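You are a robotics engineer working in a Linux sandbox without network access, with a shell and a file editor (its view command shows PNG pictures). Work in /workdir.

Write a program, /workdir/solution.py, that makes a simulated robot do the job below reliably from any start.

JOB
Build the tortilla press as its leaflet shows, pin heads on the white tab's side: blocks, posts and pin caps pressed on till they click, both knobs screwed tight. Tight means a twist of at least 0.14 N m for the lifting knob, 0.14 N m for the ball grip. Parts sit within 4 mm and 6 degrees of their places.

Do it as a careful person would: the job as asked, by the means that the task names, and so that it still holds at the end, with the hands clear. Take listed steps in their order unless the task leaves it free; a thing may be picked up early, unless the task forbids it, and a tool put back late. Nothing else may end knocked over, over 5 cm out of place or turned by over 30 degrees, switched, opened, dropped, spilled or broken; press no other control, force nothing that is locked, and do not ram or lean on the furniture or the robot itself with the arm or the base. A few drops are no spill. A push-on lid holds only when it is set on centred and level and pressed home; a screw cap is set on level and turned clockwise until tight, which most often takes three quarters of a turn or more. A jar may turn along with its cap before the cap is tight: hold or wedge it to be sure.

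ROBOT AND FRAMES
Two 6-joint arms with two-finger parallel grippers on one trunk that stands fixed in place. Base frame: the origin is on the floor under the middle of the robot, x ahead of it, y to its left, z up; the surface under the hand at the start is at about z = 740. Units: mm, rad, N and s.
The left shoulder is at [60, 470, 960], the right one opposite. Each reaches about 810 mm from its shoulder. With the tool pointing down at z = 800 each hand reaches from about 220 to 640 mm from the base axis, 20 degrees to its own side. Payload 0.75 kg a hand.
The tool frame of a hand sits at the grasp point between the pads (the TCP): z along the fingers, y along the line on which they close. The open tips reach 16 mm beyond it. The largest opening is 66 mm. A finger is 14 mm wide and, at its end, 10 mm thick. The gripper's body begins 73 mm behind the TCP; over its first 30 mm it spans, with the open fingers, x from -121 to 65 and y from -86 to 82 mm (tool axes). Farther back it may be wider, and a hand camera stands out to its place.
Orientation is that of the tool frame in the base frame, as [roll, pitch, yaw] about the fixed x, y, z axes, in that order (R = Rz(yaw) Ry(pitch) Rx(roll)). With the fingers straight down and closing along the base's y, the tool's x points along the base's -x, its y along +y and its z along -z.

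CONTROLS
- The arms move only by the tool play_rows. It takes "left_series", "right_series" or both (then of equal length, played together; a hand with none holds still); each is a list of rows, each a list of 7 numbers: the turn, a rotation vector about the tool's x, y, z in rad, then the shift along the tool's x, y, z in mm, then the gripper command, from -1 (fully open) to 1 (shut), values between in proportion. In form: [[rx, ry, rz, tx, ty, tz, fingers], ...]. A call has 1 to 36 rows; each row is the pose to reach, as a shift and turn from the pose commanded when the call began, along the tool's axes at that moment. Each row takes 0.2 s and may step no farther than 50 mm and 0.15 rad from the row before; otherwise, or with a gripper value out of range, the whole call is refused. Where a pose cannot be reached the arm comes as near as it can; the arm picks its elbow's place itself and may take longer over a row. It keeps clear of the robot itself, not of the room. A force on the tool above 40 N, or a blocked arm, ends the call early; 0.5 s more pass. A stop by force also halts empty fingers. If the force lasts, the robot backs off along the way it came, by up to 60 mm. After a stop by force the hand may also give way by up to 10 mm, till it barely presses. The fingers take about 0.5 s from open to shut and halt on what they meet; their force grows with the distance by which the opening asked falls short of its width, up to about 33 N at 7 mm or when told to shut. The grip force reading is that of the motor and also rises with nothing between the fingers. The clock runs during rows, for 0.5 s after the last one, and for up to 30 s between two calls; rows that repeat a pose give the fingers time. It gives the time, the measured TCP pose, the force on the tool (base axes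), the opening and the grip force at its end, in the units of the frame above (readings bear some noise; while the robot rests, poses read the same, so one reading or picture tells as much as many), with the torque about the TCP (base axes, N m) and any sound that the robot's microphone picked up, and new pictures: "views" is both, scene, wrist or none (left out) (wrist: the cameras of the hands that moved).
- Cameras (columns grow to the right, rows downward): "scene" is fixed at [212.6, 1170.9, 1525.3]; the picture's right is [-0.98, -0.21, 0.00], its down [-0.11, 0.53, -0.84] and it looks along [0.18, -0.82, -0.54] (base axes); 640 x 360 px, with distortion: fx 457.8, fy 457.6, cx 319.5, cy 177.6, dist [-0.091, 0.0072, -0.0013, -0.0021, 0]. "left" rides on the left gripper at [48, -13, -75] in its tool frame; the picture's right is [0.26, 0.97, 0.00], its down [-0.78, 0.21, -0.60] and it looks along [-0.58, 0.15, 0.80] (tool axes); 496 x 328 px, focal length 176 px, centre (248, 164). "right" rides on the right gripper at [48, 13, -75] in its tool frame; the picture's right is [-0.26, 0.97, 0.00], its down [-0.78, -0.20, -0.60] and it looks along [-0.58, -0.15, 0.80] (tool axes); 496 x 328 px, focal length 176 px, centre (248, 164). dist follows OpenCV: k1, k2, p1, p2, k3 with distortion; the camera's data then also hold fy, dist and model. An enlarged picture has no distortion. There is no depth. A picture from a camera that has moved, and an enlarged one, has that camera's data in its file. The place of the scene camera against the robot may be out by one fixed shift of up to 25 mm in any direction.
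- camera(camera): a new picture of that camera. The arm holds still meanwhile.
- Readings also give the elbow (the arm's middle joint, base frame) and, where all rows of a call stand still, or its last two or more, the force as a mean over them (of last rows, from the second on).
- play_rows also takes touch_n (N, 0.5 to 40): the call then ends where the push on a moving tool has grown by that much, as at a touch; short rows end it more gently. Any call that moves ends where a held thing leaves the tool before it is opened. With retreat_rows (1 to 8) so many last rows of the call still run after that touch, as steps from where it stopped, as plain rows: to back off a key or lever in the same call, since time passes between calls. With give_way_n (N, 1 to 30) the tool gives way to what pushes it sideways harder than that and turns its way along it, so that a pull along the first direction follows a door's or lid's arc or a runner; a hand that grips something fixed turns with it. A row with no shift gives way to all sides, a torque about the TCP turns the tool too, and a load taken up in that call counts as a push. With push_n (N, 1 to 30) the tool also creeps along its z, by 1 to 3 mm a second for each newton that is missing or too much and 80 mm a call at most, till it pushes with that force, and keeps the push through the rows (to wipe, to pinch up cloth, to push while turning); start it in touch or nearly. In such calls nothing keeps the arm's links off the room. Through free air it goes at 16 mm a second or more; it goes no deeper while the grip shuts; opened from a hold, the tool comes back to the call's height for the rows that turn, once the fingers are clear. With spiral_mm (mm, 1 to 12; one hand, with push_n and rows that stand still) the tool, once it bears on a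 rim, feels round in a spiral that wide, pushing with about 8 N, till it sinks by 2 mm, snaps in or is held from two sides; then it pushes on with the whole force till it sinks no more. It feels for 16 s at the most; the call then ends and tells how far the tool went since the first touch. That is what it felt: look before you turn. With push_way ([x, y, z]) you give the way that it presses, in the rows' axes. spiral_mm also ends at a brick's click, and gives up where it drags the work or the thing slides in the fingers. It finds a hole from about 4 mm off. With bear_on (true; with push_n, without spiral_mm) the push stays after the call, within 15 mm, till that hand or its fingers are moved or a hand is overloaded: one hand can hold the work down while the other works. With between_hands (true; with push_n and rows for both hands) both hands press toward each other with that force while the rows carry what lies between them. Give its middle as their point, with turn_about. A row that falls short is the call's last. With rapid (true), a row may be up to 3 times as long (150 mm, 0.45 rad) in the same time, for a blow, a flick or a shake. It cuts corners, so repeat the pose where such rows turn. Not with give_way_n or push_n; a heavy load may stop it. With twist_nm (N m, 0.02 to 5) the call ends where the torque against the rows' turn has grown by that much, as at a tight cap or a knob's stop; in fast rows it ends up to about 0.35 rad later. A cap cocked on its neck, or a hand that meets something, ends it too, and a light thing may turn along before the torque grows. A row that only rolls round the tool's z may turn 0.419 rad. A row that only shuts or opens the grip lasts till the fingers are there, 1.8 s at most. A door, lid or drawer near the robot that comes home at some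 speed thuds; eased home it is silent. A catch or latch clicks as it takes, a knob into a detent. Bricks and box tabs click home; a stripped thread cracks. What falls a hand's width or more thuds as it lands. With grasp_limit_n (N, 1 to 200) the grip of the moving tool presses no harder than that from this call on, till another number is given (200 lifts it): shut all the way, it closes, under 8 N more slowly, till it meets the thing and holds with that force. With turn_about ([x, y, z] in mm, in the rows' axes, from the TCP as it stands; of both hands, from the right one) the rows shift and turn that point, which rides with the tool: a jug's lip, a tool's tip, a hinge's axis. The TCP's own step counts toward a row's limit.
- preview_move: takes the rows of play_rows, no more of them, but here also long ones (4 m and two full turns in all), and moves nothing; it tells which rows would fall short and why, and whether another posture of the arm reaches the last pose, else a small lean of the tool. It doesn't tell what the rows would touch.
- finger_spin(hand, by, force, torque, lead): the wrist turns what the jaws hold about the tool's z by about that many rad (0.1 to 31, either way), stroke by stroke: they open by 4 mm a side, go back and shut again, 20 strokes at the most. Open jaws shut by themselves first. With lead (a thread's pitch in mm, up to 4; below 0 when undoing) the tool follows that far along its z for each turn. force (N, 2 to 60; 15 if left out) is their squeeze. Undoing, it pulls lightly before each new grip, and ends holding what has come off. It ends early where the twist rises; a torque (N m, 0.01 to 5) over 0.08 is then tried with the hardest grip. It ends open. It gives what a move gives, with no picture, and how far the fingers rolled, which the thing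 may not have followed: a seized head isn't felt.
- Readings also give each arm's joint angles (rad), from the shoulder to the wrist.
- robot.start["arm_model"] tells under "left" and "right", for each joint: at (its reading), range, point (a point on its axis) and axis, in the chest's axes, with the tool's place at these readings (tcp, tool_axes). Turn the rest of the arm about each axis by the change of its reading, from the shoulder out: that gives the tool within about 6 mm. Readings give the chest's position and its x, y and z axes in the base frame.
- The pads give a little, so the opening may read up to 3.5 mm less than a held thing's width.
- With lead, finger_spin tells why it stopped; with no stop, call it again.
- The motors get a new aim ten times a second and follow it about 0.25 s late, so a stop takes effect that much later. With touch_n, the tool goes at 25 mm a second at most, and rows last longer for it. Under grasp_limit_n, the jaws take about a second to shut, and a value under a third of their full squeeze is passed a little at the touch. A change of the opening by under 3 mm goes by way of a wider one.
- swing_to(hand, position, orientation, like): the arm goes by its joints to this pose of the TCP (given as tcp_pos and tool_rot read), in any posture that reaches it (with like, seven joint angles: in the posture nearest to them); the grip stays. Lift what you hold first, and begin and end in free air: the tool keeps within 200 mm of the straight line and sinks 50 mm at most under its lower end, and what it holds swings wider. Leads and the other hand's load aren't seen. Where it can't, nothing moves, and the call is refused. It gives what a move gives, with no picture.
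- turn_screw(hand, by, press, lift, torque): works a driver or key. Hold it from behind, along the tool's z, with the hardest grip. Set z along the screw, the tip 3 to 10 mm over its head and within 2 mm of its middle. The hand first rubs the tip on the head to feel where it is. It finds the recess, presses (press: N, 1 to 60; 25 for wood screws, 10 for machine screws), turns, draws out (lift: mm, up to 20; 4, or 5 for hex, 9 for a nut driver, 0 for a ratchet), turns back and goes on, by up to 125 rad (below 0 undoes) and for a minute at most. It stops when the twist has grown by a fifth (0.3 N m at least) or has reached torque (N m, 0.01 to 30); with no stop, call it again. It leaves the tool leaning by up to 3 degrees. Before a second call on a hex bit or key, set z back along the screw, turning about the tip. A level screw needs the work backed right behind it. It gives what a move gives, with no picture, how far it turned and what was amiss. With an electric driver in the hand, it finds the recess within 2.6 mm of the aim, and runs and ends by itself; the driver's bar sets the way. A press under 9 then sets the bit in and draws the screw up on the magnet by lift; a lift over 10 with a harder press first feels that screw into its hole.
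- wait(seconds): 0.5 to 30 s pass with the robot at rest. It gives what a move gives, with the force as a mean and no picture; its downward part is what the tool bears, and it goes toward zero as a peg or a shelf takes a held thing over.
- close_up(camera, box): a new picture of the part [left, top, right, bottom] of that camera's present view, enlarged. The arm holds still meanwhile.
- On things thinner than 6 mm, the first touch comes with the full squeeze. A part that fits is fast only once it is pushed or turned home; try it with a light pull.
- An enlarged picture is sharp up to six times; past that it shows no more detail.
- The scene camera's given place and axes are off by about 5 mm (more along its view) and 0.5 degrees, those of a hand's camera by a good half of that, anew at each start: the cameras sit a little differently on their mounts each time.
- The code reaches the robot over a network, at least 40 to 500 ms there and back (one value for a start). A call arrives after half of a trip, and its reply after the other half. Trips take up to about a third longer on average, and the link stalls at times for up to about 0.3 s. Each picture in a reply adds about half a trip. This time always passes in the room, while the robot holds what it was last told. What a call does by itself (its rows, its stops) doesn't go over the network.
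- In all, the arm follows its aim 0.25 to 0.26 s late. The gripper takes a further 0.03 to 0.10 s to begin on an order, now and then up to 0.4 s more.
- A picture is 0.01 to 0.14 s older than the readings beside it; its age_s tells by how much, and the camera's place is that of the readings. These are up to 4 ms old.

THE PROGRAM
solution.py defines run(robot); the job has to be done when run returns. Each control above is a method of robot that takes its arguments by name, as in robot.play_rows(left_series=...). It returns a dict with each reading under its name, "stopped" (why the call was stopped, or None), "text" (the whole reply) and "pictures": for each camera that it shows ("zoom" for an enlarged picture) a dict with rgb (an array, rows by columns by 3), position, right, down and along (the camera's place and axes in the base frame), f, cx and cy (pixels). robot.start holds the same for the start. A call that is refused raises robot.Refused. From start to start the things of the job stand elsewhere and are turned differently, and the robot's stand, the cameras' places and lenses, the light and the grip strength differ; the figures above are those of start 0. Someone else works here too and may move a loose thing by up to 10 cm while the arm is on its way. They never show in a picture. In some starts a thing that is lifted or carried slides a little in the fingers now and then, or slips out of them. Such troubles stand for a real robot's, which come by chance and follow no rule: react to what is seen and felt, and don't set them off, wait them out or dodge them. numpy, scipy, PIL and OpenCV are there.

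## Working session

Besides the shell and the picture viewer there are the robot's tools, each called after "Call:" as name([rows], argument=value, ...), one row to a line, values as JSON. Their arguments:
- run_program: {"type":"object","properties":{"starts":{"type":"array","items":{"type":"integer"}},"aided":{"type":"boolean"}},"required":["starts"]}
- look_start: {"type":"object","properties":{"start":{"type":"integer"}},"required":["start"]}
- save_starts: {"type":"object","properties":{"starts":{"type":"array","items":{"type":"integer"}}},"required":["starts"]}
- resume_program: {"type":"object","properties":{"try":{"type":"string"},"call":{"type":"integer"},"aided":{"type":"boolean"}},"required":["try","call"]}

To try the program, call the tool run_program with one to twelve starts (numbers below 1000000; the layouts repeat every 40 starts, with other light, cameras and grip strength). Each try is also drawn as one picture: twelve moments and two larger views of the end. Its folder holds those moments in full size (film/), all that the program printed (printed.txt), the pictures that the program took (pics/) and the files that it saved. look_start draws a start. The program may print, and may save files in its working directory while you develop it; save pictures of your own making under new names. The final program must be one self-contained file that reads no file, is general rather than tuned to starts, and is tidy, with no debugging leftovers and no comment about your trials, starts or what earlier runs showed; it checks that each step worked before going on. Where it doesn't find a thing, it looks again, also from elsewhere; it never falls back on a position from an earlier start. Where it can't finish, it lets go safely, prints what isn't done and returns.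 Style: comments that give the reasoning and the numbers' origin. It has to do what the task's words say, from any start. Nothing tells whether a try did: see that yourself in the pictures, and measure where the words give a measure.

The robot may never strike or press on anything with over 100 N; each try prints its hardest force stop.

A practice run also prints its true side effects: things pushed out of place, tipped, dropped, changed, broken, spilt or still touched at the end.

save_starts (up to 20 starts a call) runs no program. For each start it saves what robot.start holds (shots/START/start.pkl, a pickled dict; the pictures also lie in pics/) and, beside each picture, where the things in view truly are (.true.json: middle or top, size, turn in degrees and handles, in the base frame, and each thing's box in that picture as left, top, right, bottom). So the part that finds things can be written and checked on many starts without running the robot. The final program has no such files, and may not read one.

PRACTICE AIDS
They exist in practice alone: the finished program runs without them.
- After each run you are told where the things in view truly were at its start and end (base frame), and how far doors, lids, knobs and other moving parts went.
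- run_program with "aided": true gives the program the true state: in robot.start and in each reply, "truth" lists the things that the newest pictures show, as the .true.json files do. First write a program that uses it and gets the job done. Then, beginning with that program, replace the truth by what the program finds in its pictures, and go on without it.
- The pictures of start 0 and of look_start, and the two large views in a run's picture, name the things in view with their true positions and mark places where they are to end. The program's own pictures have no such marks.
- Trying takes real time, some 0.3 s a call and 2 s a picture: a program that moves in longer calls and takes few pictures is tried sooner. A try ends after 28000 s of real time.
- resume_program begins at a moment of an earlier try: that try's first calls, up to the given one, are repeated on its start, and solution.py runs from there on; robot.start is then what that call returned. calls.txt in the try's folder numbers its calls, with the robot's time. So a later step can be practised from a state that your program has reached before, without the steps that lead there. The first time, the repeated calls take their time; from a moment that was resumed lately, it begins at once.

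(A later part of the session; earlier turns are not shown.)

```bash
cd /workdir; cat src/h_skills.py src/i_find.py
```

```text
# ----------------------------------------------------------------------------------------------
# Handling the parts
# ----------------------------------------------------------------------------------------------
class Fitting:
    """A held part on its way into a seat on a host. It meets the host lead_in mm before it is home,
    with its nose (a point of its own). inward is the way in, in the seat's axes."""

    def __init__(self, arm, host, seat, lead_in, nose=(0, 0, 0), inward=-Z):
        self.arm, self.part, self.host, self.seat = arm, arm.held, host, seat
        self.lead_in, self.own_nose, self.inward, self.aside = lead_in, np.array(nose, float), inward, np.zeros(2)
        arm.fitting = self

    @property
    def way(self):
        return (self.host.pose @ self.seat)[:3, :3] @ self.inward

    @property
    def nose(self):
        return apply(self.part.place.value, self.own_nose)

    def tool(self, short):
        return self.host.pose @ self.seat @ shift(*(np.r_[self.aside, 0] - short * self.inward)) @ inv(self.part.place.value)

    def miss(self):
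        return apply(inv(self.host.pose @ self.seat) @ self.part.pose, self.own_nose) - self.own_nose

    def short(self):
        return -self.miss() @ self.inward


def lay(part, seat):
    """A part lies level at its seat's height, and has shifted and turned there by an unknown bit."""
    off = inv(seat) @ part.place.value
    part.place.reset(seat @ frame(rot(yaw_of(off) * Z), (*off[:2, 3], 0)), spread_of([2, 2, 0.2], [0.1, 0.1, 1.5]))


class Hands:
    def __init__(self, world):
        self.world, self.planner = world, Planner(world)

    def go(self, arm, goal, alone=True):
        if alone:
            self.world.park(self.world.other(arm))
        self.world.travel(arm, goal)

    def rise(self, arm, height=50):
        arm.glide(arm.raised(arm.pose, arm.pose[2, 3] + height))

    def spot(self, arm, part):
        if not self.world.see(arm, part):
            raise Trouble(f"the {part.kind} is not where it was", lost=part)

    # Taking and leaving
    def straddle(self, part, take):
        """Brings the open fingers down round a part. Gives the tool's pose in the part's frame."""
        arm, grip = take.arm, take.grip
        hold = inv(part.pose) @ take.pose @ grip.pose
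        arm.opening = grip.opening
        self.go(arm, moved(part.pose @ hold, 55 * Z))
        if part.holder:
            self.see_work(arm, part.holder)
        self.spot(arm, part)
        # The fingertips wait above all that they might brush while the hand is lined up.
        narrow, obstacles = hand(round(max(grip.width - 12, 0))), self.world.obstacles()
        clear = next((lift for lift in range(15, 55, 4)
                      if gap_between(narrow, moved(part.pose @ hold, lift * Z), obstacles, 5) >= 5), 55)
        arm.close_in(moved(part.pose @ hold, clear * Z), -Z, 3.0)
        self.spot(arm, part)
        arm.close_in(moved(part.pose @ hold, clear * Z), -Z, 1.2)
        arm.glide(part.pose @ hold)
        return hold

    def grasp(self, part, take):
        """Shuts the fingers on a part where it stands."""
        arm, grip, hold = take.arm, take.grip, self.straddle(part, take)
        arm.set_fingers(0, grasp_limit_n=200)
        if not -4.5 < arm.gap - grip.width < 2:
            raise Trouble(f"the fingers missed the {part.kind}", lost=part)
        arm.held, arm.hold, arm.taken_from = part, hold @ inv(grip.pose) @ grip.square.pose, part.holder
        part.ride_on(arm)
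        if grip is not grip.square:
            part.place.reset(inv(arm.hold), carried(spread_of(2, 2), inv(arm.hold @ shift(z=PINCH))))
        # The pads centre the part and square it to their faces.
        at_pads = arm.hold @ shift(z=PINCH)
        part.place.loosen(carried(spread_of([0.7, 3, 0.5], [5, 2, 8]), inv(at_pads)))
        pose, rates = part.place.value @ at_pads, carry(at_pads) @ part.place.rates
        self.world.belief.observe(rates[[1, 3, 5]], own_difference(pose, shift(z=PINCH))[[1, 3, 5]], [0.3, 0.8 * DEG, 0.8 * DEG])

    def pick(self, part, take):
        self.grasp(part, take)
        take.arm.load = part
        self.rise(take.arm, 30)
        self.check_load(take.arm)

    def see_load(self, arm):
        """Parts slide along the pads and swing between them, now and then by much."""
        world, part, pads = self.world, arm.held, shift(z=PINCH)

        def slack(shifts, degrees):
            return carried(spread_of([shifts, 0.1, shifts], [0.2, degrees, 0.2]), inv(pads) @ part.place.value)

        for shifts, degrees in ((0.5, 1.5), (4, 10)):
            part.place.loosen(slack(shifts, degrees))
            if world.see(arm, part):
                return True
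        down = -arm.pose[2, :3] * [1, 0, 1]
        places = [shift(*drop * down) @ pads @ turn(degrees * DEG * Y) @ inv(pads) @ inv(arm.hold)
                  for drop in (0, 10, 22) for degrees in (0, 25, -25, 55, -55, 85, -85)]
        picture = arm.shoot(np.vstack([apply(arm.pose @ place, part.shape.corners) for place in places]), 5)
        guesses = [(arm.pose @ place, slack(4, 10) + spread_of(0.5, 0.3)) for place in places]
        _, fit = world.best_of(arm, part, part.shape, picture, guesses)
        if fit.support < least_support(part.kind):
            return False
        part.place.reset(arm.mount.value @ fit.pose, spread_of(1, 2))
        return world.see(arm, part)

    def check_load(self, arm):
        if not self.see_load(arm):
            raise Trouble(f"the {arm.held.kind} can't be seen in the fingers")
        slip = own_difference(shift(z=PINCH), arm.held.place.value @ arm.hold @ shift(z=PINCH))
        if np.linalg.norm(slip[:3]) > 9 or abs(slip[4]) > 15 * DEG:
            raise Trouble(f"the {arm.held.kind} has slid in the fingers")

    def let_go(self, arm, holder=None, room=8):
        arm.held.ride_on(holder)
        arm.held = arm.load = None
        arm.set_fingers(arm.gap + room)

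    def fetch(self, part, host, puts):
        """Gets a part into a hand that can do one of these puts. Gives the hand, and the seat on
        the host as the part is turned."""
        seats = [inv(host.pose) @ put.pose for put in puts]
        for stops in range(6):
            take, put, direct = self.planner.plan(part, puts, RELAY * (1 + stops))
            alike = inv(take.pose) @ part.pose
            self.pick(part, take)
            if direct:
                return take.arm, seats[puts.index(put)] @ alike
            self.set_down(take.arm, put.pose @ alike)
        raise Trouble(f"the {part.kind} didn't get to the right hand")

    def set_down(self, arm, goal):
        part, planned = arm.load, arm.load.place.value

        def tool(above):
            return moved(goal, above * Z) @ inv(part.place.value)

        self.go(arm, tool(25))
        self.see_load(arm)
        if np.linalg.norm(own_difference(inv(planned), inv(part.place.value)) * [1, 1, 1, 40, 40, 40]) > 10:
            raise Trouble(f"the {part.kind} has slid in the fingers")
        arm.close_in(tool(8), -Z, 3.0)
        arm.glide(tool(-1), 25)
        self.let_go(arm, room=12)
        self.rise(arm, 55)
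        part.place.reset(moved(goal, (part.pose - goal)[:3, 3] * [1, 1, 0]), 0 * np.eye(6))
        part.loosen([4, 4, 1], [1, 1, 4])
        self.spot(arm, part)

    def withdraw(self, arm):
        """After some trouble: takes a load back out of its seat, lets go of anything else, and rises."""
        fitting = arm.fitting
        if arm.load:
            if fitting and fitting.part is arm.load and np.linalg.norm(fitting.miss()) < fitting.lead_in + 10:
                arm.glide(moved(arm.pose, min(fitting.short() - fitting.lead_in - 10, 0) * fitting.way), 30)
        elif arm.held:
            self.let_go(arm, arm.taken_from)
        elif arm.opening < arm.gap - EMPTY:
            arm.set_fingers(arm.gap + 8)
        arm.fitting = None
        if arm.pose[2, 3] < TABLE + 150:
            self.rise(arm, 25 if arm.load else 60)

    # Fitting
    def see_work(self, arm, host, touched=False):
        """The press slides under 3 N, so after a touch it may stand anywhere near its old place."""
        if host.holder:
            self.see_work(arm, host.holder, touched)
        for shifts, degrees in ((1.5, 0.7) if touched else (0, 0), (5, 2.5), (12, 6))[:2 if host.holder else 3]:
            host.loosen([shifts, shifts, 0], [0, 0, degrees])
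            # The load may hide nearly all of it.
            if self.world.see(arm, host) or self.world.in_sight(arm, host) < 100:
                return
        raise Trouble(f"the {host.kind} is not where it was", lost=host)

    def look_at(self, fitting, touched=False):
        self.see_work(fitting.arm, fitting.host, touched)
        self.check_load(fitting.arm)

    def line_up(self, fitting, above=25):
        """Carries the load to the mouth of its seat, looking at both on the way."""
        self.go(fitting.arm, moved(fitting.tool(fitting.lead_in + 8), above * Z))
        self.look_at(fitting)
        fitting.arm.close_in(fitting.tool(fitting.lead_in + 8), fitting.way, 2.5)
        self.look_at(fitting)

    def enter(self, fitting, depth, play=(1.2, 1.2)):
        """Tries the mouth till the load goes some mm in. It fits within play mm to either side of
        a place that is known to about 1 mm. Each miss makes the places round it less likely."""
        arm, start = fitting.arm, fitting.aside
        places = np.array(list(itertools.product(np.arange(-3.5, 3.6, 0.5), repeat=2)))

        def fits(place):
            return np.exp(-0.5 * (((places - place) / play) ** 2).sum(1))

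        def inside():
            return fitting.short() < fitting.lead_in - depth / 2

        odds = 1 / (1 + (places ** 2).sum(1) / 3) ** 2.5
        for _ in range(12):
            fitting.aside = start + max(places, key=lambda place: odds @ fits(place))
            arm.close_in(fitting.tool(fitting.lead_in + 3), fitting.way, 0.9, fitting.nose, tries=4)
            for more in (0, 1):
                arm.glide(fitting.tool(fitting.lead_in - depth - more), 20)
                if inside():
                    break
            tried = fitting.miss()[:2] - start
            self.see_work(arm, fitting.host, touched=True)
            # A pin is best seen while its tip is free.
            if fitting.part.kind not in PIN_LENGTH:
                self.check_load(arm)
            if inside():
                fitting.aside = (fitting.aside + start + tried) / 2
                return
            odds *= 1 - 0.85 * fits(tried)
            arm.glide(fitting.tool(fitting.lead_in + 5))
            self.look_at(fitting)
        raise Trouble(f"the {fitting.part.kind} doesn't go in")

    def true_up(self, fitting, within=(0.9, 0.9)):
        """Slides a part that lies in its seat to the middle of its play."""
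        fitting.aside = np.zeros(2)
        for _ in range(5):
            fitting.arm.glide(fitting.tool(-1.5), 20)
            self.look_at(fitting, touched=True)
            if (np.abs(fitting.miss()[:2]) < within).all():
                return
            fitting.aside = np.clip(fitting.aside - 0.6 * fitting.miss()[:2], -2.5, 2.5)

    def leave(self, fitting):
        """Lets go of a part that lies in its seat, and looks at it from above, past the open fingers."""
        arm, part = fitting.arm, fitting.part
        self.let_go(arm, fitting.host)
        lay(part, fitting.seat)
        self.rise(arm)
        arm.opening = OPEN
        self.rise(arm)
        self.see_work(arm, fitting.host, touched=True)
        self.spot(arm, part)

    def reach(self, prod, host, way, alone=True):
        """Brings the shut fingers to 5 mm before the place where a prod bears on a part of the
        host. Gives the poses of the tool for so many mm past that touch."""
        arm, tool = prod.arm, inv(host.pose) @ prod.pose @ prod.grip.pose

        def past(distance):
            return host.pose @ moved(tool, distance * way)

        arm.opening = 0.0
        self.go(arm, moved(past(-12), 30 * Z), alone)
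        self.see_work(arm, host)
        arm.close_in(past(-12), host.pose[:3, :3] @ way, 3.0)
        self.see_work(arm, host)
        arm.close_in(past(-5), host.pose[:3, :3] @ way, 1.5)
        return past

    def screw(self, part):
        """Turns a knob that stands on its stud clockwise till it is tight, stroke by stroke."""
        take, half = self.planner.stroke(part)
        arm, height = take.arm, part.place.value[2, 3] - STUDS[part.kind][2]
        hold = self.straddle(part, take)
        axis, middle, turned = (part.pose @ hold)[:3, 3], arm.command, 0.0

        def roll(opening, squeeze, angle, step, **options):
            """The first row lasts till the fingers are there."""
            arm.opening, start = opening, own_difference(middle, arm.command)[5]
            angles = np.linspace(start, angle, int(abs(angle - start) / step) + 2)
            arm.play([arm.command] * 2 + [middle @ turn(a * Z) for a in angles], grasp_limit_n=squeeze, **options)
            if not opening and abs(arm.gap - take.grip.width) > 4:
                raise Trouble(f"the fingers missed the {part.kind}", lost=part)
            return own_difference(middle, Posture(arm, arm.q).tool)[5]

        def tighten():
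            """Small steps with the hardest grip, for as long as the twist says that the knob is down."""
            twists = [0.0]
            for angle in np.arange(0.06 - half, half, 0.03):
                arm.opening = 0.0
                arm.play([arm.command] + [middle @ turn(angle * Z)] * 2, grasp_limit_n=200)
                twists.append(arm.twist)
                # Where the pads slip before that much, a long pull at nearly as much will do.
                if sum(twists[-2:]) / 2 >= TWIST or len(twists) > 12 and min(twists[-12:]) >= TWIST - 0.05:
                    return True
                if len(twists) > 4 and max(twists[-4:]) < 0.11:
                    return False
            return False

        # Running down, the grip is light, so that it slips before the thread can come to harm.
        resisted = False
        while turned < 2 * np.pi * (THREAD + 4) / PITCH:
            # The hand sinks with the knob, and is drawn back to the axis that friction takes it from.
            sunk = min(turned * PITCH / (2 * np.pi), max(height, 0))
            roll(take.grip.width + 9, 200, -half, 0.4)
            middle = moved(middle, np.clip(0.5 * (axis - sunk * Z - arm.pose[:3, 3]), -1.5, 1.5))
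            if resisted:
                resisted, turned = False, turned + 0.3
                if tighten():
                    arm.set_fingers(take.grip.width + 9)
                    return arm
            else:
                angle = roll(0.0, 240 / take.grip.width, half, 0.28, twist_nm=0.1)
                turned += angle + half
                resisted = arm.twist > 0.12 or angle < half - 0.15 or turned > 2 * np.pi * (height + 1) / PITCH
        raise Trouble(f"the {part.kind} doesn't get tight")


# 0.14 N m is asked for. The reading includes up to 0.07 N m of the wrist's friction.
TWIST = 0.26
# ----------------------------------------------------------------------------------------------
# Finding things anywhere on the table
# ----------------------------------------------------------------------------------------------
# The kit, from large to small: what is found hides its colours from the search for the next.
KIT = ["base", "plate", "disc", "rest", "lever", "post", "post", "block", "block", "ball", "knob"]
# The rest has a groove for each pin and a hollow for each cap.
ON_REST = [("long pin", (-51, -33, 18)), ("short pin", (-17, -33, 18)), ("cap", (17, -7.5, 17)), ("cap", (51, -7.5, 17))]
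# Where the cameras are aimed, from the table's corner. A picture shows a band of about 250 x 600 mm.
STATIONS = [(100, 140), (320, 140), (320, 360), (320, 630), (100, 630), (135, 360)]


class Ground:
    """The colours that a camera sees, drawn as a map of the table's plane with 1 mm to a cell.
    Beyond it lie the floor and the neighbouring kit."""
    SIZE = (532, 788)

    def __init__(self, arm, pictures):
        self.eye, self.corner = arm.eye[:3, 3], arm.corner.copy()
        cells = np.stack(np.mgrid[:self.SIZE[0], :self.SIZE[1]], -1) + self.corner
        seen = apply(inv(arm.eye), np.dstack([cells, np.full(self.SIZE, TABLE)]))
        self.open, self.looks = np.zeros(self.SIZE, bool), {look: np.zeros(self.SIZE, np.float32) for look in LOOKS}
        for picture in pictures:
            pixels = picture.project(seen)
            inside = picture.inside(pixels) & (seen[..., 2] > 0)
            self.open |= inside
            for look, image in self.looks.items():
                image[inside] = picture.sample(picture.looks(look), pixels)[inside]
        # The fingers are grown by 4 mm, since their shape is only known well near the tips.
        coarse = apply(arm.mount.value, seen[::4, ::4].reshape(-1, 3))
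        hidden = Shape(finger_pieces(arm.gap), margin=4).hides(coarse, arm.mount.value[:3, 3])
        self.open &= ~np.kron(hidden.reshape(seen[::4, ::4].shape[:2]), np.ones((4, 4), bool))

    def shadows(self, shape, pose):
        """The outline of each piece on the map (as column, row) and its colour, the lowest first."""
        found = []
        for piece in shape.pieces:
            corners = apply(pose, piece.corners)
            flat = self.eye + (corners - self.eye) * (self.eye[2] - TABLE) / (self.eye[2] - corners[:, 2:])
            outline = cv2.convexHull(np.float32(flat[:, :2] - self.corner))[:, 0, ::-1]
            found.append((corners[:, 2].max(), outline, piece.radius, piece.colour or "steel"))
        return [entry[1:] for entry in sorted(found, key=lambda entry: entry[0])]

    def evidence(self, look, things):
        """From -1 to 1: how far each cell speaks for a new piece of that look. A part may have
        fallen onto the press, so that only takes away its own colours."""
        taken = np.uint8(~self.open)
        for thing in things:
            for outline, _, colour in self.shadows(thing.shape, thing.pose):
                if thing.root.kind != "base" or set(LOOKS[colour]) & set(LOOKS[look]) or look == "wood":
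                    cv2.fillConvexPoly(taken, np.int32(outline), 1)
        return (2 * self.looks[look] - 1) * (cv2.dilate(taken, np.ones((7, 7))) == 0)

    def stands(self, cell, lay, shape, things):
        """Where a thing stands whose middle shows at a cell: on the press's plate or deck, or on the table."""
        middle, sight = apply(lay, shape.middle), np.r_[cell + self.corner, TABLE] - self.eye
        for level in (FEET + DECK + 20, FEET + DECK, 0):
            point = self.eye + sight * (middle[2] + level - self.eye[2]) / sight[2]
            under = np.array([[*point[:2], TABLE + level - 3]])
            if not level or shape.reach < 120 and any(thing.shape.distance(apply(inv(thing.pose), under)) < 0 for thing in things
                                                      if thing.kind in ("base", "plate")):
                return point - middle

    def proposals(self, shape, lays, period, things):
        """Places where a shape covers its own colours and has others round it, the best first, each
        with the poses that suit it. The outline is tried in all turns round the thickest patches of
        its colour. The score is 1.5 at best; a part that is half hidden still gets 0.55."""
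        cell = int(np.clip(shape.reach / 20, 1, 4))
        half, slack = int((1.6 * shape.reach + 8) / cell), int((0.4 * shape.reach + 10) / cell)
        main, maps = shape.pieces[0].colour or "steel", {}
        for look in {piece.colour or "steel" for piece in shape.pieces}:
            small = cv2.resize(self.evidence(look, things), None, fx=1 / cell, fy=1 / cell, interpolation=cv2.INTER_AREA)
            maps[look] = np.pad(small, half + slack)
        heat = cv2.GaussianBlur(np.maximum(maps[main], 0), (0, 0), 0.4 * shape.reach / cell)
        heat, found = np.ascontiguousarray(heat[half + slack:-half - slack, half + slack:-half - slack]), []
        for _ in range(6):
            row, column = np.unravel_index(np.argmax(heat), heat.shape)
            if heat[row, column] < 0.04:
                break
            cv2.circle(heat, (int(column), int(row)), int(1.5 * slack), 0, -1)
            seed, size = cell * np.array([row, column]), 2 * (half + slack) + 1
            for lay in lays:
                place, tries = self.stands(seed, lay, shape, things), []
                upright = abs(lay[2, 2]) > 0.9
                for yaw in np.arange(0, period if upright else 2 * np.pi, min(10 / shape.reach, 0.3)):
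                    pose = moved(turn(yaw * Z) @ lay, place)
                    score = sum(cv2.matchTemplate(maps[look][row:row + size, column:column + size], weights, cv2.TM_CCORR)
                                for look, weights in self.template(shape, pose, seed, cell, half, main).items())
                    best = np.unravel_index(np.argmax(score), score.shape)
                    scale = 1 - (apply(pose, shape.middle)[2] - TABLE) / (self.eye[2] - TABLE)
                    tries.append((score[best], moved(pose, np.r_[scale * cell * (np.array(best) - slack), 0])))
                found += [entry for entry in tries if entry[0] > 0.55]
        places = []
        for _, pose in sorted(found, key=lambda entry: -entry[0]):
            poses = next((poses for poses in places
                          if np.linalg.norm(apply(pose, shape.middle) - apply(poses[0], shape.middle)) < shape.reach / 2), None)
            if poses is None:
                places.append([pose])
            elif all(np.linalg.norm(rotvec(inv(other) @ pose)) > (0.5 if period <= np.pi else 1.0) for other in poses):
                poses.append(pose)
        return places

    def template(self, shape, pose, seed, cell, half, main):
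        """Weights by look: they add up to 1 inside the outline, and to -0.5 in a band round it."""
        labels, looks = np.zeros((2 * half + 1,) * 2, np.uint8), [None, main]
        for outline, radius, colour in self.shadows(shape, pose):
            looks += [colour] * (colour not in looks)
            outline = np.int32(16 * ((outline - seed[::-1]) / cell + half))
            cv2.fillConvexPoly(labels, outline, looks.index(colour), shift=4)
        band = (cv2.dilate(labels, np.ones((2 * (5 // cell) + 3,) * 2)) > 0) & (labels == 0)
        weights = {look: np.float32((labels == k) / np.count_nonzero(labels)) for k, look in enumerate(looks) if k}
        weights[main] -= np.float32(band / (2 * band.sum()))
        return weights


class Finder:
    def __init__(self, world):
        self.world = world
        self.missing = [Thing(world.belief, kind, np.eye(4), np.eye(6)) for kind in KIT]
        self.riders = [Thing(world.belief, kind, shift(*place) @ ACROSS, spread_of([0.7, 0.7, 1.5], [1.5, 1, 0.1]))
                       for kind, place in ON_REST]
        for part in self.riders:
            part.holder = self.missing[KIT.index("rest")]
        self.base, self.ready, self.hints = self.missing[0], [], {}

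    def survey(self):
        """The base is large and its edges are straight, so it tells each camera how it is tilted.
        That comes first; then the table's edges can be measured, and the small parts placed."""
        world, (left, right) = self.world, self.world.arms
        for y in (130, 280, -20):
            if self.base in self.missing and world.overlook((390, y, TABLE), 330, [left]):
                self.get_ready(left)
                self.find_corner(left)
                self.scan(left, [self.base])
        if self.base in self.missing:
            raise Trouble("the base can't be found")
        if right not in self.ready:
            self.find_corner(left)
            self.scan(left, self.missing)
            world.overlook((*world.corner + (110, 170), TABLE), 330, [right])
            self.get_ready(right)
            world.see(right, self.base)
            self.scan(right, self.missing)
            self.find_corner(right, axes=[1])
        self.search()

    def get_ready(self, arm):
        if arm not in self.ready:
            arm.tint = table_tint(arm.shoot().rgb)
            self.world.find_fingers(arm)
            self.ready.append(arm)

    def find_corner(self, arm, axes=(0, 1)):
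        """The table's corner is where the quarter plane begins that holds most of the table's colour
        and least of others. The parts hide much of the table, so other colours count for less."""
        picture, cells = arm.shoot(), np.stack(np.mgrid[560:120:-3, 400:-420:-3], -1)
        seen = apply(inv(arm.eye), np.dstack([cells, np.full(cells.shape[:2], TABLE)]))
        pixels = picture.project(seen)
        votes = (picture.sample(picture.looks("table"), pixels) - 0.25) * picture.inside(pixels) * (seen[..., 2] > 0)
        votes *= picture.sample(picture.looks("black"), pixels) < 0.5
        best = np.argmax(votes.cumsum(0).cumsum(1))
        self.world.corner[list(axes)] = cells.reshape(-1, 2)[best, list(axes)]

    def lose(self, thing):
        """A thing is not where it was; it takes along what rides on it."""
        thing.ride_on(None)
        self.riders += [part for part in self.world.things if part.root is thing and part is not thing]
        self.world.things = [other for other in self.world.things if other.root is not thing]
        self.missing.append(thing)
        self.hints[thing] = thing.middle

    def search(self, fallen=False):
        """Looks for all that is missing: where it was last or nearly seen, then all over the table,
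        then from other sides, and at last for parts that lie askew."""
        world = self.world
        for count, (heading, step) in enumerate([(0, 0), (50, 45), (-50, -45)]):
            places = [(self.hints[thing][:2], 260, heading + more)
                      for thing in self.missing if thing in self.hints for more in (0, 90)]
            places += [(world.corner + station + (step / 2, step), 330, heading) for station in STATIONS]
            for place, distance, turned in places:
                arm = self.missing and world.overlook((*place, TABLE), distance, world.arms, turned)
                if arm:
                    self.scan(arm, self.missing, fallen or count > 0, count > 1)
        if self.missing:
            raise Trouble("can't find the " + ", ".join(thing.kind for thing in self.missing))

    def outfit(self, thing):
        """A thing's shape with all that rides on it."""
        shape = thing.shape
        for part in self.riders:
            if part.root is thing:
                shape = shape.joined(part.shape, inv(thing.pose) @ part.pose)
        return shape

    def scan(self, arm, things, fallen=False, leaning=False):
        """Looks for some things from where the hand is."""
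        pictures = [arm.enlarge(np.array([left * arm.lens.width, 0]), 0.5) for left in (0, 0.25, 0.5)] if things else []
        ground, failed = None, set()
        for thing in list(things):
            if thing.kind in failed:
                continue
            # Each find tells more of where the camera is, so the map is drawn anew.
            ground, shape = ground or Ground(arm, pictures), self.outfit(thing)
            period = 0.01 if thing.kind in ROUND else np.pi if thing.kind in ("block", "post") else 2 * np.pi
            places = ground.proposals(shape, LAYS[thing.kind][:None if fallen else 1], period, self.world.things)
            if any(self.confirm(arm, thing, shape, poses[:6 if fallen else 3], leaning) for poses in places[:3]):
                ground = None
            else:
                failed.add(thing.kind)

    def confirm(self, arm, thing, shape, poses, leaning):
        """Takes a close look at one place, where a thing may lie in any of these poses. Colours
        hardly tell one end from the other, so its dowels, stud or tab have to. A plain box needs
        more support, since the floor's boards and the leaflet's lines give it some."""
        world, guesses, middle = self.world, [], shift(*shape.middle)

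        def put(pose, shifts):
            thing.place.reset(pose, 0 * np.eye(6))
            thing.loosen([shifts, shifts, 6 if leaning else 0.5], [10, 10, 6] if leaning else [0.3, 0.3, 5])

        for pose in poses:
            put(pose, 4)
            guesses.append((pose, world.expect(arm, thing)[2]))
        k, fit = world.best_of(arm, thing, shape, arm.shoot(apply(poses[0], shape.corners), 14), guesses)
        plain, pose = thing.kind in ("block", "post"), arm.eye @ fit.pose
        if fit.support < least_support(thing.kind) or (apply(pose, shape.middle)[:2] < world.corner + 3).any():
            return False
        self.hints[thing] = apply(pose, shape.pieces[0].middle)
        if fit.support < 0.68 if plain else fit.details < 0.35 and thing.kind not in ROUND:
            return False
        # It lies flat on what it lies on; what the picture says otherwise is an error of the arm.
        step = difference(poses[k] @ middle, pose @ middle)
        level = frame(rot(step[5] * Z) @ poses[k][:3, :3], apply(poses[k], shape.middle) + step[:3] * [1, 1, 0])
        put(level @ inv(middle), 15)
        riders = [part for part in self.riders if part.root is thing]
        world.things += [thing] + riders
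        if not world.see(arm, thing, start=pose):
            del world.things[-1 - len(riders):]
            return False
        self.missing.remove(thing)
        self.riders = [part for part in self.riders if part not in riders]
        return True
```

```bash
cd /workdir; cat src/k_job.py
```

```text
# ----------------------------------------------------------------------------------------------
# The job, in the leaflet's order
# ----------------------------------------------------------------------------------------------
# Plate and lever: their seat, their hole, and the point that swings farthest about it.
HINGED = {"plate": (PLATE_SEAT, (-AXLE_X, 0, 0), (60, 0, 0)), "lever": (LEVER_SEAT, (LEVER_HOLE, 0, 0), (-100, 0, 0))}


class Job:
    def __init__(self, robot):
        self.world = World(robot)
        self.hands, self.finder, self.link = Hands(self.world), Finder(self.world), self.world.link
        self.planner, self.base = self.hands.planner, self.finder.base
        # The parts that have clicked home, by their seat; pins that are home and knobs that are tight.
        self.uprights, self.caps, self.fast = {}, {}, set()
        self.surveyed, self.straight, self.upset, self.lost, self.cappings = False, False, False, [], {}

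    def to_do(self):
        """The steps that are not done yet: what each is called, its method and its arguments."""
        steps = [(self.surveyed, "find the parts", self.survey)]
        steps += [(k in self.uprights, f"press {kind} {k % 2 + 1} on", self.upright, k) for k, (kind, _) in enumerate(UPRIGHT_SEATS)]
        steps += [(self.fitted("disc"), "lay the disc in", self.disc),
                  (self.fitted("plate"), "lay the plate on", self.plate),
                  (self.fitted("long pin") in self.fast, "push the long pin in", self.pin, "long pin", "plate"),
                  (self.fitted("knob") in self.fast, "screw the lifting knob tight", self.knob, "knob", "plate"),
                  (self.fitted("lever"), "lay the lever between the posts", self.lever),
                  (self.fitted("short pin") in self.fast, "push the short pin in", self.pin, "short pin", "lever")]
        steps += [(kind in self.caps, f"cap the {kind}", self.cap, kind) for kind in PIN_LENGTH]
        steps += [(self.fitted("ball") in self.fast, "screw the ball grip tight", self.knob, "ball", "lever"),
                  (self.straight and not self.clicks_short(), "set plate and lever straight", self.finish)]
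        return [step for done, *step in steps if not done]

    def run(self):
        failures = collections.Counter()
        while self.to_do():
            name, step, *arguments = self.to_do()[0]
            if failures[name] >= 8:
                break
            try:
                if self.upset:
                    self.recover()
                elif self.clicks_short():
                    self.press_again()
                else:
                    step(*arguments)
            except Trouble as trouble:
                print(f"{name}: {trouble}")
                failures[name] += 1
                self.upset, self.lost = True, self.lost + [trouble.lost] * (trouble.lost not in (None, *self.lost))

    def stand_clear(self):
        for arm in sorted(self.world.arms, key=lambda arm: arm.pose[2, 3]):
            try:
                self.hands.withdraw(arm)
                if arm.load:
                    self.hands.set_down(arm, self.planner.aside(arm, []))
                self.world.park(arm)
            except Trouble as trouble:
                print(f"clearing the {arm.side} hand: {trouble}")

    def survey(self):
        self.finder.survey()
        self.surveyed = True

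    # Getting over troubles
    def recover(self):
        """Frees both hands and finds out where everything is now."""
        world, hands = self.world, self.hands
        for arm in world.arms:
            hands.withdraw(arm)
        for arm in world.arms:
            if arm.load:
                hands.see_load(arm)
                # What isn't where it was may be anywhere within 100 mm.
                hands.set_down(arm, self.planner.aside(arm, [(thing.middle, thing.shape.reach + 100) for thing in self.lost]))
        while self.lost:
            thing = self.lost[0]
            if thing in world.things and not self.look_again(thing):
                self.fast.discard(thing)
                self.finder.lose(thing)
            self.lost.pop(0)
        if self.surveyed:
            self.finder.search(fallen=True)
            self.review()
        self.upset = False

    def look_again(self, thing):
        """Whether a thing shows near its old place from some other side. What was dropped may lie
        any way, and is searched for anew."""
        lowest = apply(thing.pose, thing.shape.corners)[:, 2].min()
        for heading in (0, 110, -110) if thing.holder or lowest < TABLE + 5 else ():
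            arm = self.world.overlook(thing.middle, 130 + thing.shape.reach, self.world.arms, heading)
            thing.loosen([3, 3, 1], [0.5, 0.5, 3])
            if arm and thing.holder:
                self.hands.see_work(arm, thing.holder, touched=True)
            if arm and self.world.see(arm, thing):
                return True
            if not thing.holder:
                break
        return False

    def review(self):
        """Looks at the press from above, and at how plate and lever lie on it."""
        arm = self.world.overlook(self.base.middle + 30 * Z, 240, self.world.arms)
        if arm is None:
            raise Trouble("no camera gets above the press")
        self.hands.see_work(arm, self.base, touched=True)
        for kind, (seat, *_) in HINGED.items():
            if self.fitted(kind):
                lay(self.fitted(kind), seat)
                self.hands.see_work(arm, self.fitted(kind))
        return arm

    def clicks_short(self):
        return self.link.snaps - self.link.pops < len(self.uprights) + len(self.caps)

    def mount(self):
        """Blocks and posts count as pieces of the base, and help to find it."""
        self.base.shape = SHAPES["base"]
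        for part in self.uprights.values():
            self.base.shape = self.base.shape.joined(part.shape, part.place.value)

    def press_again(self):
        """Something has popped loose. The posts come first: a knock has most leverage on them."""
        hands, world = self.hands, self.world
        for k in sorted(self.uprights, reverse=True):
            part, seat, arm = self.uprights[k], self.uprights[k].place.value, self.review()
            self.uprights.pop(k)
            self.mount()
            part.place.reset(seat, spread_of([0.5, 0.5, 3], 2))
            if not world.see(arm, part) and world.in_sight(arm, part) > 120:
                world.things.append(part)
                raise Trouble(f"a {part.kind} has come off", lost=part)
            part.place.reset(seat, 0 * np.eye(6))
            self.uprights[k] = part
            self.mount()
            prod = self.planner.prod(part, part.pose, world.arms)
            past = hands.reach(prod, self.base, -Z)
            for distance in (2, 6, 10, 14):
                if self.clicks_short():
                    prod.arm.glide(past(distance), 20)
            hands.rise(prod.arm)
            if not self.clicks_short():
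                return
        # All four are down, so the sound was not theirs.
        print("something popped, but no block or post is loose")
        self.link.pops = self.link.snaps - len(self.uprights) - len(self.caps)

    # The parts
    def loose(self, kind):
        parts = [part for part in self.world.all(kind) if part.root is not self.base]
        return min(parts, key=lambda part: np.linalg.norm(part.middle - self.base.middle))

    def fitted(self, kind):
        return next((part for part in self.world.all(kind) if part.root is self.base), None)

    def bring(self, kind, host, seat):
        part = self.loose(kind)
        return self.hands.fetch(part, host, self.planner.puts(part, host.pose @ seat, 40 * Z))

    def offset(self, kind, point):
        """How far a point of the plate or the lever is from its place."""
        return apply(inv(HINGED[kind][0]) @ self.fitted(kind).place.value, point) - point

    # Steps 2 to 4, and 7
    def upright(self, k):
        hands, base, (kind, seat) = self.hands, self.base, UPRIGHT_SEATS[k]
        arm, seat = self.bring(kind, base, seat)
        fitting, before = Fitting(arm, base, seat, DOWEL), self.link.snaps
        hands.line_up(fitting)
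        try:
            hands.enter(fitting, 6)
            for short in (0, -2, -4, -6, -9):
                if self.link.snaps == before:
                    arm.glide(fitting.tool(short), 20)
        finally:
            if self.link.snaps > before and arm.load:
                self.world.things.remove(fitting.part)
                self.uprights[k], fitting.part.holder, arm.held, arm.load = fitting.part, base, None, None
                fitting.part.place.reset(seat, 0 * np.eye(6))
                self.mount()
        if k not in self.uprights:
            raise Trouble(f"the {kind} doesn't click home")
        arm.set_fingers(arm.gap + 8)
        hands.rise(arm)

    def disc(self):
        hands, base = self.hands, self.base
        arm, seat = self.bring("disc", base, DISC_SEAT)
        fitting = Fitting(arm, base, seat, 3)
        hands.line_up(fitting)
        arm.close_in(fitting.tool(7), fitting.way, 0.9, fitting.nose, tries=4)
        arm.glide(fitting.tool(-1), 20)
        # The recess is only 1.3 mm wider than the disc: rubbed round in it, the disc drops in.
        path = []
        for fitting.aside in [*ring(2.2, 8)[:, :2], np.zeros(2), np.zeros(2)]:
            path.append(arm.solve(fitting.tool(-1.5)))
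        arm.follow(path)
        hands.leave(fitting)
        if np.linalg.norm(fitting.miss()[:2]) > 2.5:
            fitting.part.ride_on(None)
            raise Trouble("the disc is not in its recess")

    def plate(self):
        hands, base = self.hands, self.base
        arm, seat = self.bring("plate", base, PLATE_SEAT)
        # The plate's back edge is only 4 mm from the blocks, so it comes down farther from them.
        fitting = Fitting(arm, base, seat, 24, HINGED["plate"][1])
        fitting.aside = np.array([-14.0, 0])
        hands.line_up(fitting, 45)
        fitting.aside = np.array([-1.5, 0])
        hands.enter(fitting, 10, (3, 1))
        hands.true_up(fitting)
        hands.leave(fitting)

    def lever(self):
        hands, base = self.hands, self.base
        arm, seat = self.bring("lever", base, LEVER_SEAT)
        fitting = Fitting(arm, base, seat, 25, HINGED["lever"][1])
        hands.line_up(fitting)
        hands.enter(fitting, 10, (3, 1))
        hands.true_up(fitting)
        hands.leave(fitting)

    def slide_true(self, kind, point, within):
        """Where a point of the plate or the lever is too far off along x or y, takes hold of the part
        where it lies, as near that point as may be, and slides it to its place."""
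        part = self.fitted(kind)
        for _ in range(3):
            if (np.abs(self.offset(kind, point)[:2]) < within).all():
                return
            takes = self.planner.takes(part)
            if not takes:
                raise Trouble(f"no hand can take hold of the {kind}")
            take = min(takes, key=lambda take: take.cost - take.grip.cost / 2 + abs(take.grip.pose[0, 3] - point[0]) / 70)
            self.hands.grasp(part, take)
            fitting = Fitting(take.arm, self.base, HINGED[kind][0], 0, point)
            self.hands.true_up(fitting, 0.7 * np.array(within))
            self.hands.leave(fitting)

    # Steps 5 and 8
    def pin(self, kind, hinged):
        if not self.fitted(kind):
            # The pin's tip is chamfered by 1.3 mm and has 0.85 mm of play in each hole.
            self.slide_true(hinged, HINGED[hinged][1], (1.3, 2))
            self.thread(kind, self.offset(hinged, HINGED[hinged][1])[0])
        self.push_home(self.fitted(kind))
        self.fast.add(self.fitted(kind))
        self.review()

    def thread(self, kind, offset):
        """Leads a pin through its three holes. Once its tip is in the last, a held pin binds, so it
        is let go 18 mm short of home. offset is how far the middle hole lies off along x."""
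        hands, base, length, pin, stop = self.hands, self.base, PIN_LENGTH[kind], self.loose(kind), 18
        puts = self.planner.puts(pin, base.pose @ PIN_SEATS[kind] @ shift(z=-stop), (stop - length - 8) * base.pose[:3, 1])
        arm, seat = hands.fetch(pin, base, puts)
        fitting = Fitting(arm, base, seat @ shift(z=stop), length, (0, 0, length), Z)
        hands.line_up(fitting)
        hands.enter(fitting, 8, (2, 2))
        aside, wiggles = fitting.aside, list(ring(1.8, 7, 0, 14 * np.pi / 3)[:, :2])
        middle = np.clip(offset, -0.8, 0.8) * seat[0, :2]
        while fitting.short() > stop + 3:
            before = fitting.short()
            arm.glide(fitting.tool(max(before - 11, stop)), 20)
            hands.see_work(arm, base, touched=True)
            fitting.aside = (aside + middle) * fitting.short() / length
            if fitting.short() > max(before - 5, stop + 3):
                if not wiggles:
                    raise Trouble(f"the {kind} sticks")
                fitting.aside = fitting.aside + wiggles.pop()
                arm.glide(fitting.tool(fitting.short() + 4), 20)
        short = fitting.short()
        hands.let_go(arm, base, 6)
        fitting.part.place.reset(PIN_SEATS[kind] @ shift(0, 0.8, -short), spread_of([0.5, 0.3, 2], [0.4, 0.5, 0.1]))
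        hands.rise(arm)

    def push_home(self, pin):
        hands, base, seat = self.hands, self.base, PIN_SEATS[pin.kind]
        for _ in range(4):
            short = -(inv(seat) @ pin.place.value)[2, 3]
            prod = self.planner.prod(pin, base.pose @ seat, self.world.arms)
            prod.pose = prod.pose @ shift(z=-short)
            arm, past = prod.arm, hands.reach(prod, base, Y)
            arm.glide(past(short + 1.5), 20)
            arm.glide(past(short - 12))
            pin.place.reset(seat @ shift(0, 0.8, -1), spread_of([0.5, 0.3, 4], [0.4, 0.5, 0.1]))
            arm.opening = 50.0
            hands.rise(arm, 60)
            hands.see_work(arm, base, touched=True)
            if self.world.see(arm, pin) and (inv(seat) @ pin.place.value)[2, 3] > -2.5:
                return
        raise Trouble(f"the {pin.kind} doesn't go home")

    # Steps 6 and 10
    def knob(self, kind, hinged):
        hands, host, seat = self.hands, self.fitted(hinged), shift(*STUDS[kind])
        if not self.fitted(kind):
            # Askew, the plate would leave the fingers no room beside the posts.
            self.slide_true(hinged, HINGED[hinged][2], (9, 3.5 if kind == "knob" else 9))
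            arm, turned = self.bring(kind, host, seat)
            fitting = Fitting(arm, host, turned, STUD)
            hands.line_up(fitting)
            hands.enter(fitting, STUD - THREAD + 0.5)
            arm.glide(fitting.tool(THREAD - 1.5), 20)
            hands.let_go(arm, host, 9)
            fitting.part.place.reset(turned @ shift(z=THREAD), spread_of([0.4, 0.4, 1.5], [1.5, 1.5, 0.1]))
            hands.rise(arm)
            host.loosen([1, 1, 0], [0, 0, 1])
        part = self.fitted(kind)
        # Its height tells how far it has been turned, should that have been broken off.
        part.place.reset(shift(*STUDS[kind][:2], part.place.value[2, 3]), spread_of([0.3, 0.3, 2.5], 0.1))
        try:
            arm = hands.screw(part)
        finally:
            host.loosen([2, 2, 0], [0, 0, 2])
        part.place.reset(seat @ shift(z=1), spread_of([0.3, 0.3, 2.5], 0.1))
        hands.rise(arm)
        hands.see_work(arm, host, touched=True)
        hands.spot(arm, part)
        if part.place.value[2, 3] > seat[2, 3] + 3:
            raise Trouble(f"the {kind} is stiff but not down")
        self.fast.add(part)
        self.review()

    # Step 9
    def slide_press(self):
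        hands, base, plate = self.hands, self.base, self.fitted("plate")
        for kind in PIN_LENGTH:
            if kind not in self.cappings:
                self.cappings[kind] = Capping(self.world, base, self.fitted(kind))
        plan = self.planner.slide(base, plate, [self.cappings[kind] for kind in PIN_LENGTH if kind not in self.caps])
        if plan:
            take, goal = plan
            arm = take.arm
            hands.grasp(plate, take)
            carrying = inv(arm.pose) @ base.pose
            arm.follow(arm.line(moved(goal @ inv(carrying), -Z), 30))
            base.place.value = frame(rot(yaw_of(arm.pose @ carrying) * Z), np.r_[(arm.pose @ carrying)[:2, 3], base.pose[2, 3]])
            base.loosen([4, 4, 0], [0, 0, 3])
            fitting = Fitting(arm, base, PLATE_SEAT, 0, HINGED["plate"][2])
            hands.look_at(fitting)
            hands.leave(fitting)
            self.review()

    def cap(self, kind):
        hands, base, pin = self.hands, self.base, self.fitted(kind)
        if kind not in self.cappings or self.cappings[kind].costs(base.pose[None]).min() > 3:
            self.slide_press()
        before = self.link.snaps
        arm, seat = hands.fetch(self.loose("cap"), base, self.cappings[kind].puts(base.pose))
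        # The pin lies 0.8 mm under the holes' middle, and the cap goes 9 mm onto it.
        fitting = Fitting(arm, base, moved(seat, -0.8 * Z), 9)
        hands.line_up(fitting)
        home = base.pose @ PIN_SEATS[kind]
        prod = self.planner.prod(pin, home, [self.world.other(arm)], [(hand(22), fitting.tool(0))])
        backer, past = prod.arm, hands.reach(prod, base, Y, alone=False)
        backer.glide(past(0.5), 20)
        hands.enter(fitting, 5, (1.6, 1.6))
        # Both hands lean on the pin harder and harder. Till it clicks, the cap stands 4 mm farther
        # out; the hands share that, so that neither cap nor head bears on the wood.
        ahead = -1.0
        for force in (4, 7, 10, 13, 16, 19, 22, 25, 28):
            if self.link.snaps > before:
                break
            self.link.play({arm: arm.leaning(fitting.tool(1), force * fitting.way),
                            backer: backer.leaning(past(ahead), -force * fitting.way, yielding=True)})
            ahead += np.clip(2.5 - fitting.short(), 0, 2)
        self.link.play({each: each.leaning(each.pose, 0 * X, yielding=True) for each in (arm, backer)})
        if self.link.snaps > before:
            hands.let_go(arm, base, 6)
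            self.caps[kind] = fitting.part
            fitting.part.place.reset(fitting.seat, spread_of(0.7, 0.5))
        backer.glide(past(-14))
        hands.rise(backer)
        if kind not in self.caps:
            raise Trouble(f"the cap doesn't click onto the {kind}")
        hands.rise(arm)

    def finish(self):
        """Plate and lever can swing by some degrees on their pins. The lever lies on the plate, so
        it is set straight last."""
        for kind, (_, _, point) in HINGED.items():
            self.review()
            self.slide_true(kind, point, (9, 2))
        self.review()
        for kind in HINGED:
            if np.abs(self.offset(kind, (0, 0, 0))).max() > 3:
                raise Trouble(f"the {kind} doesn't stay straight")
        self.straight = True


def run(robot):
    job = Job(robot)
    try:
        job.run()
    finally:
        job.stand_clear()
    if job.link.cracked:
        print("Something cracked on the way.")
    print("Not done: " + "; ".join(name for name, *_ in job.to_do()) if job.to_do() else "The tortilla press is built.")
```

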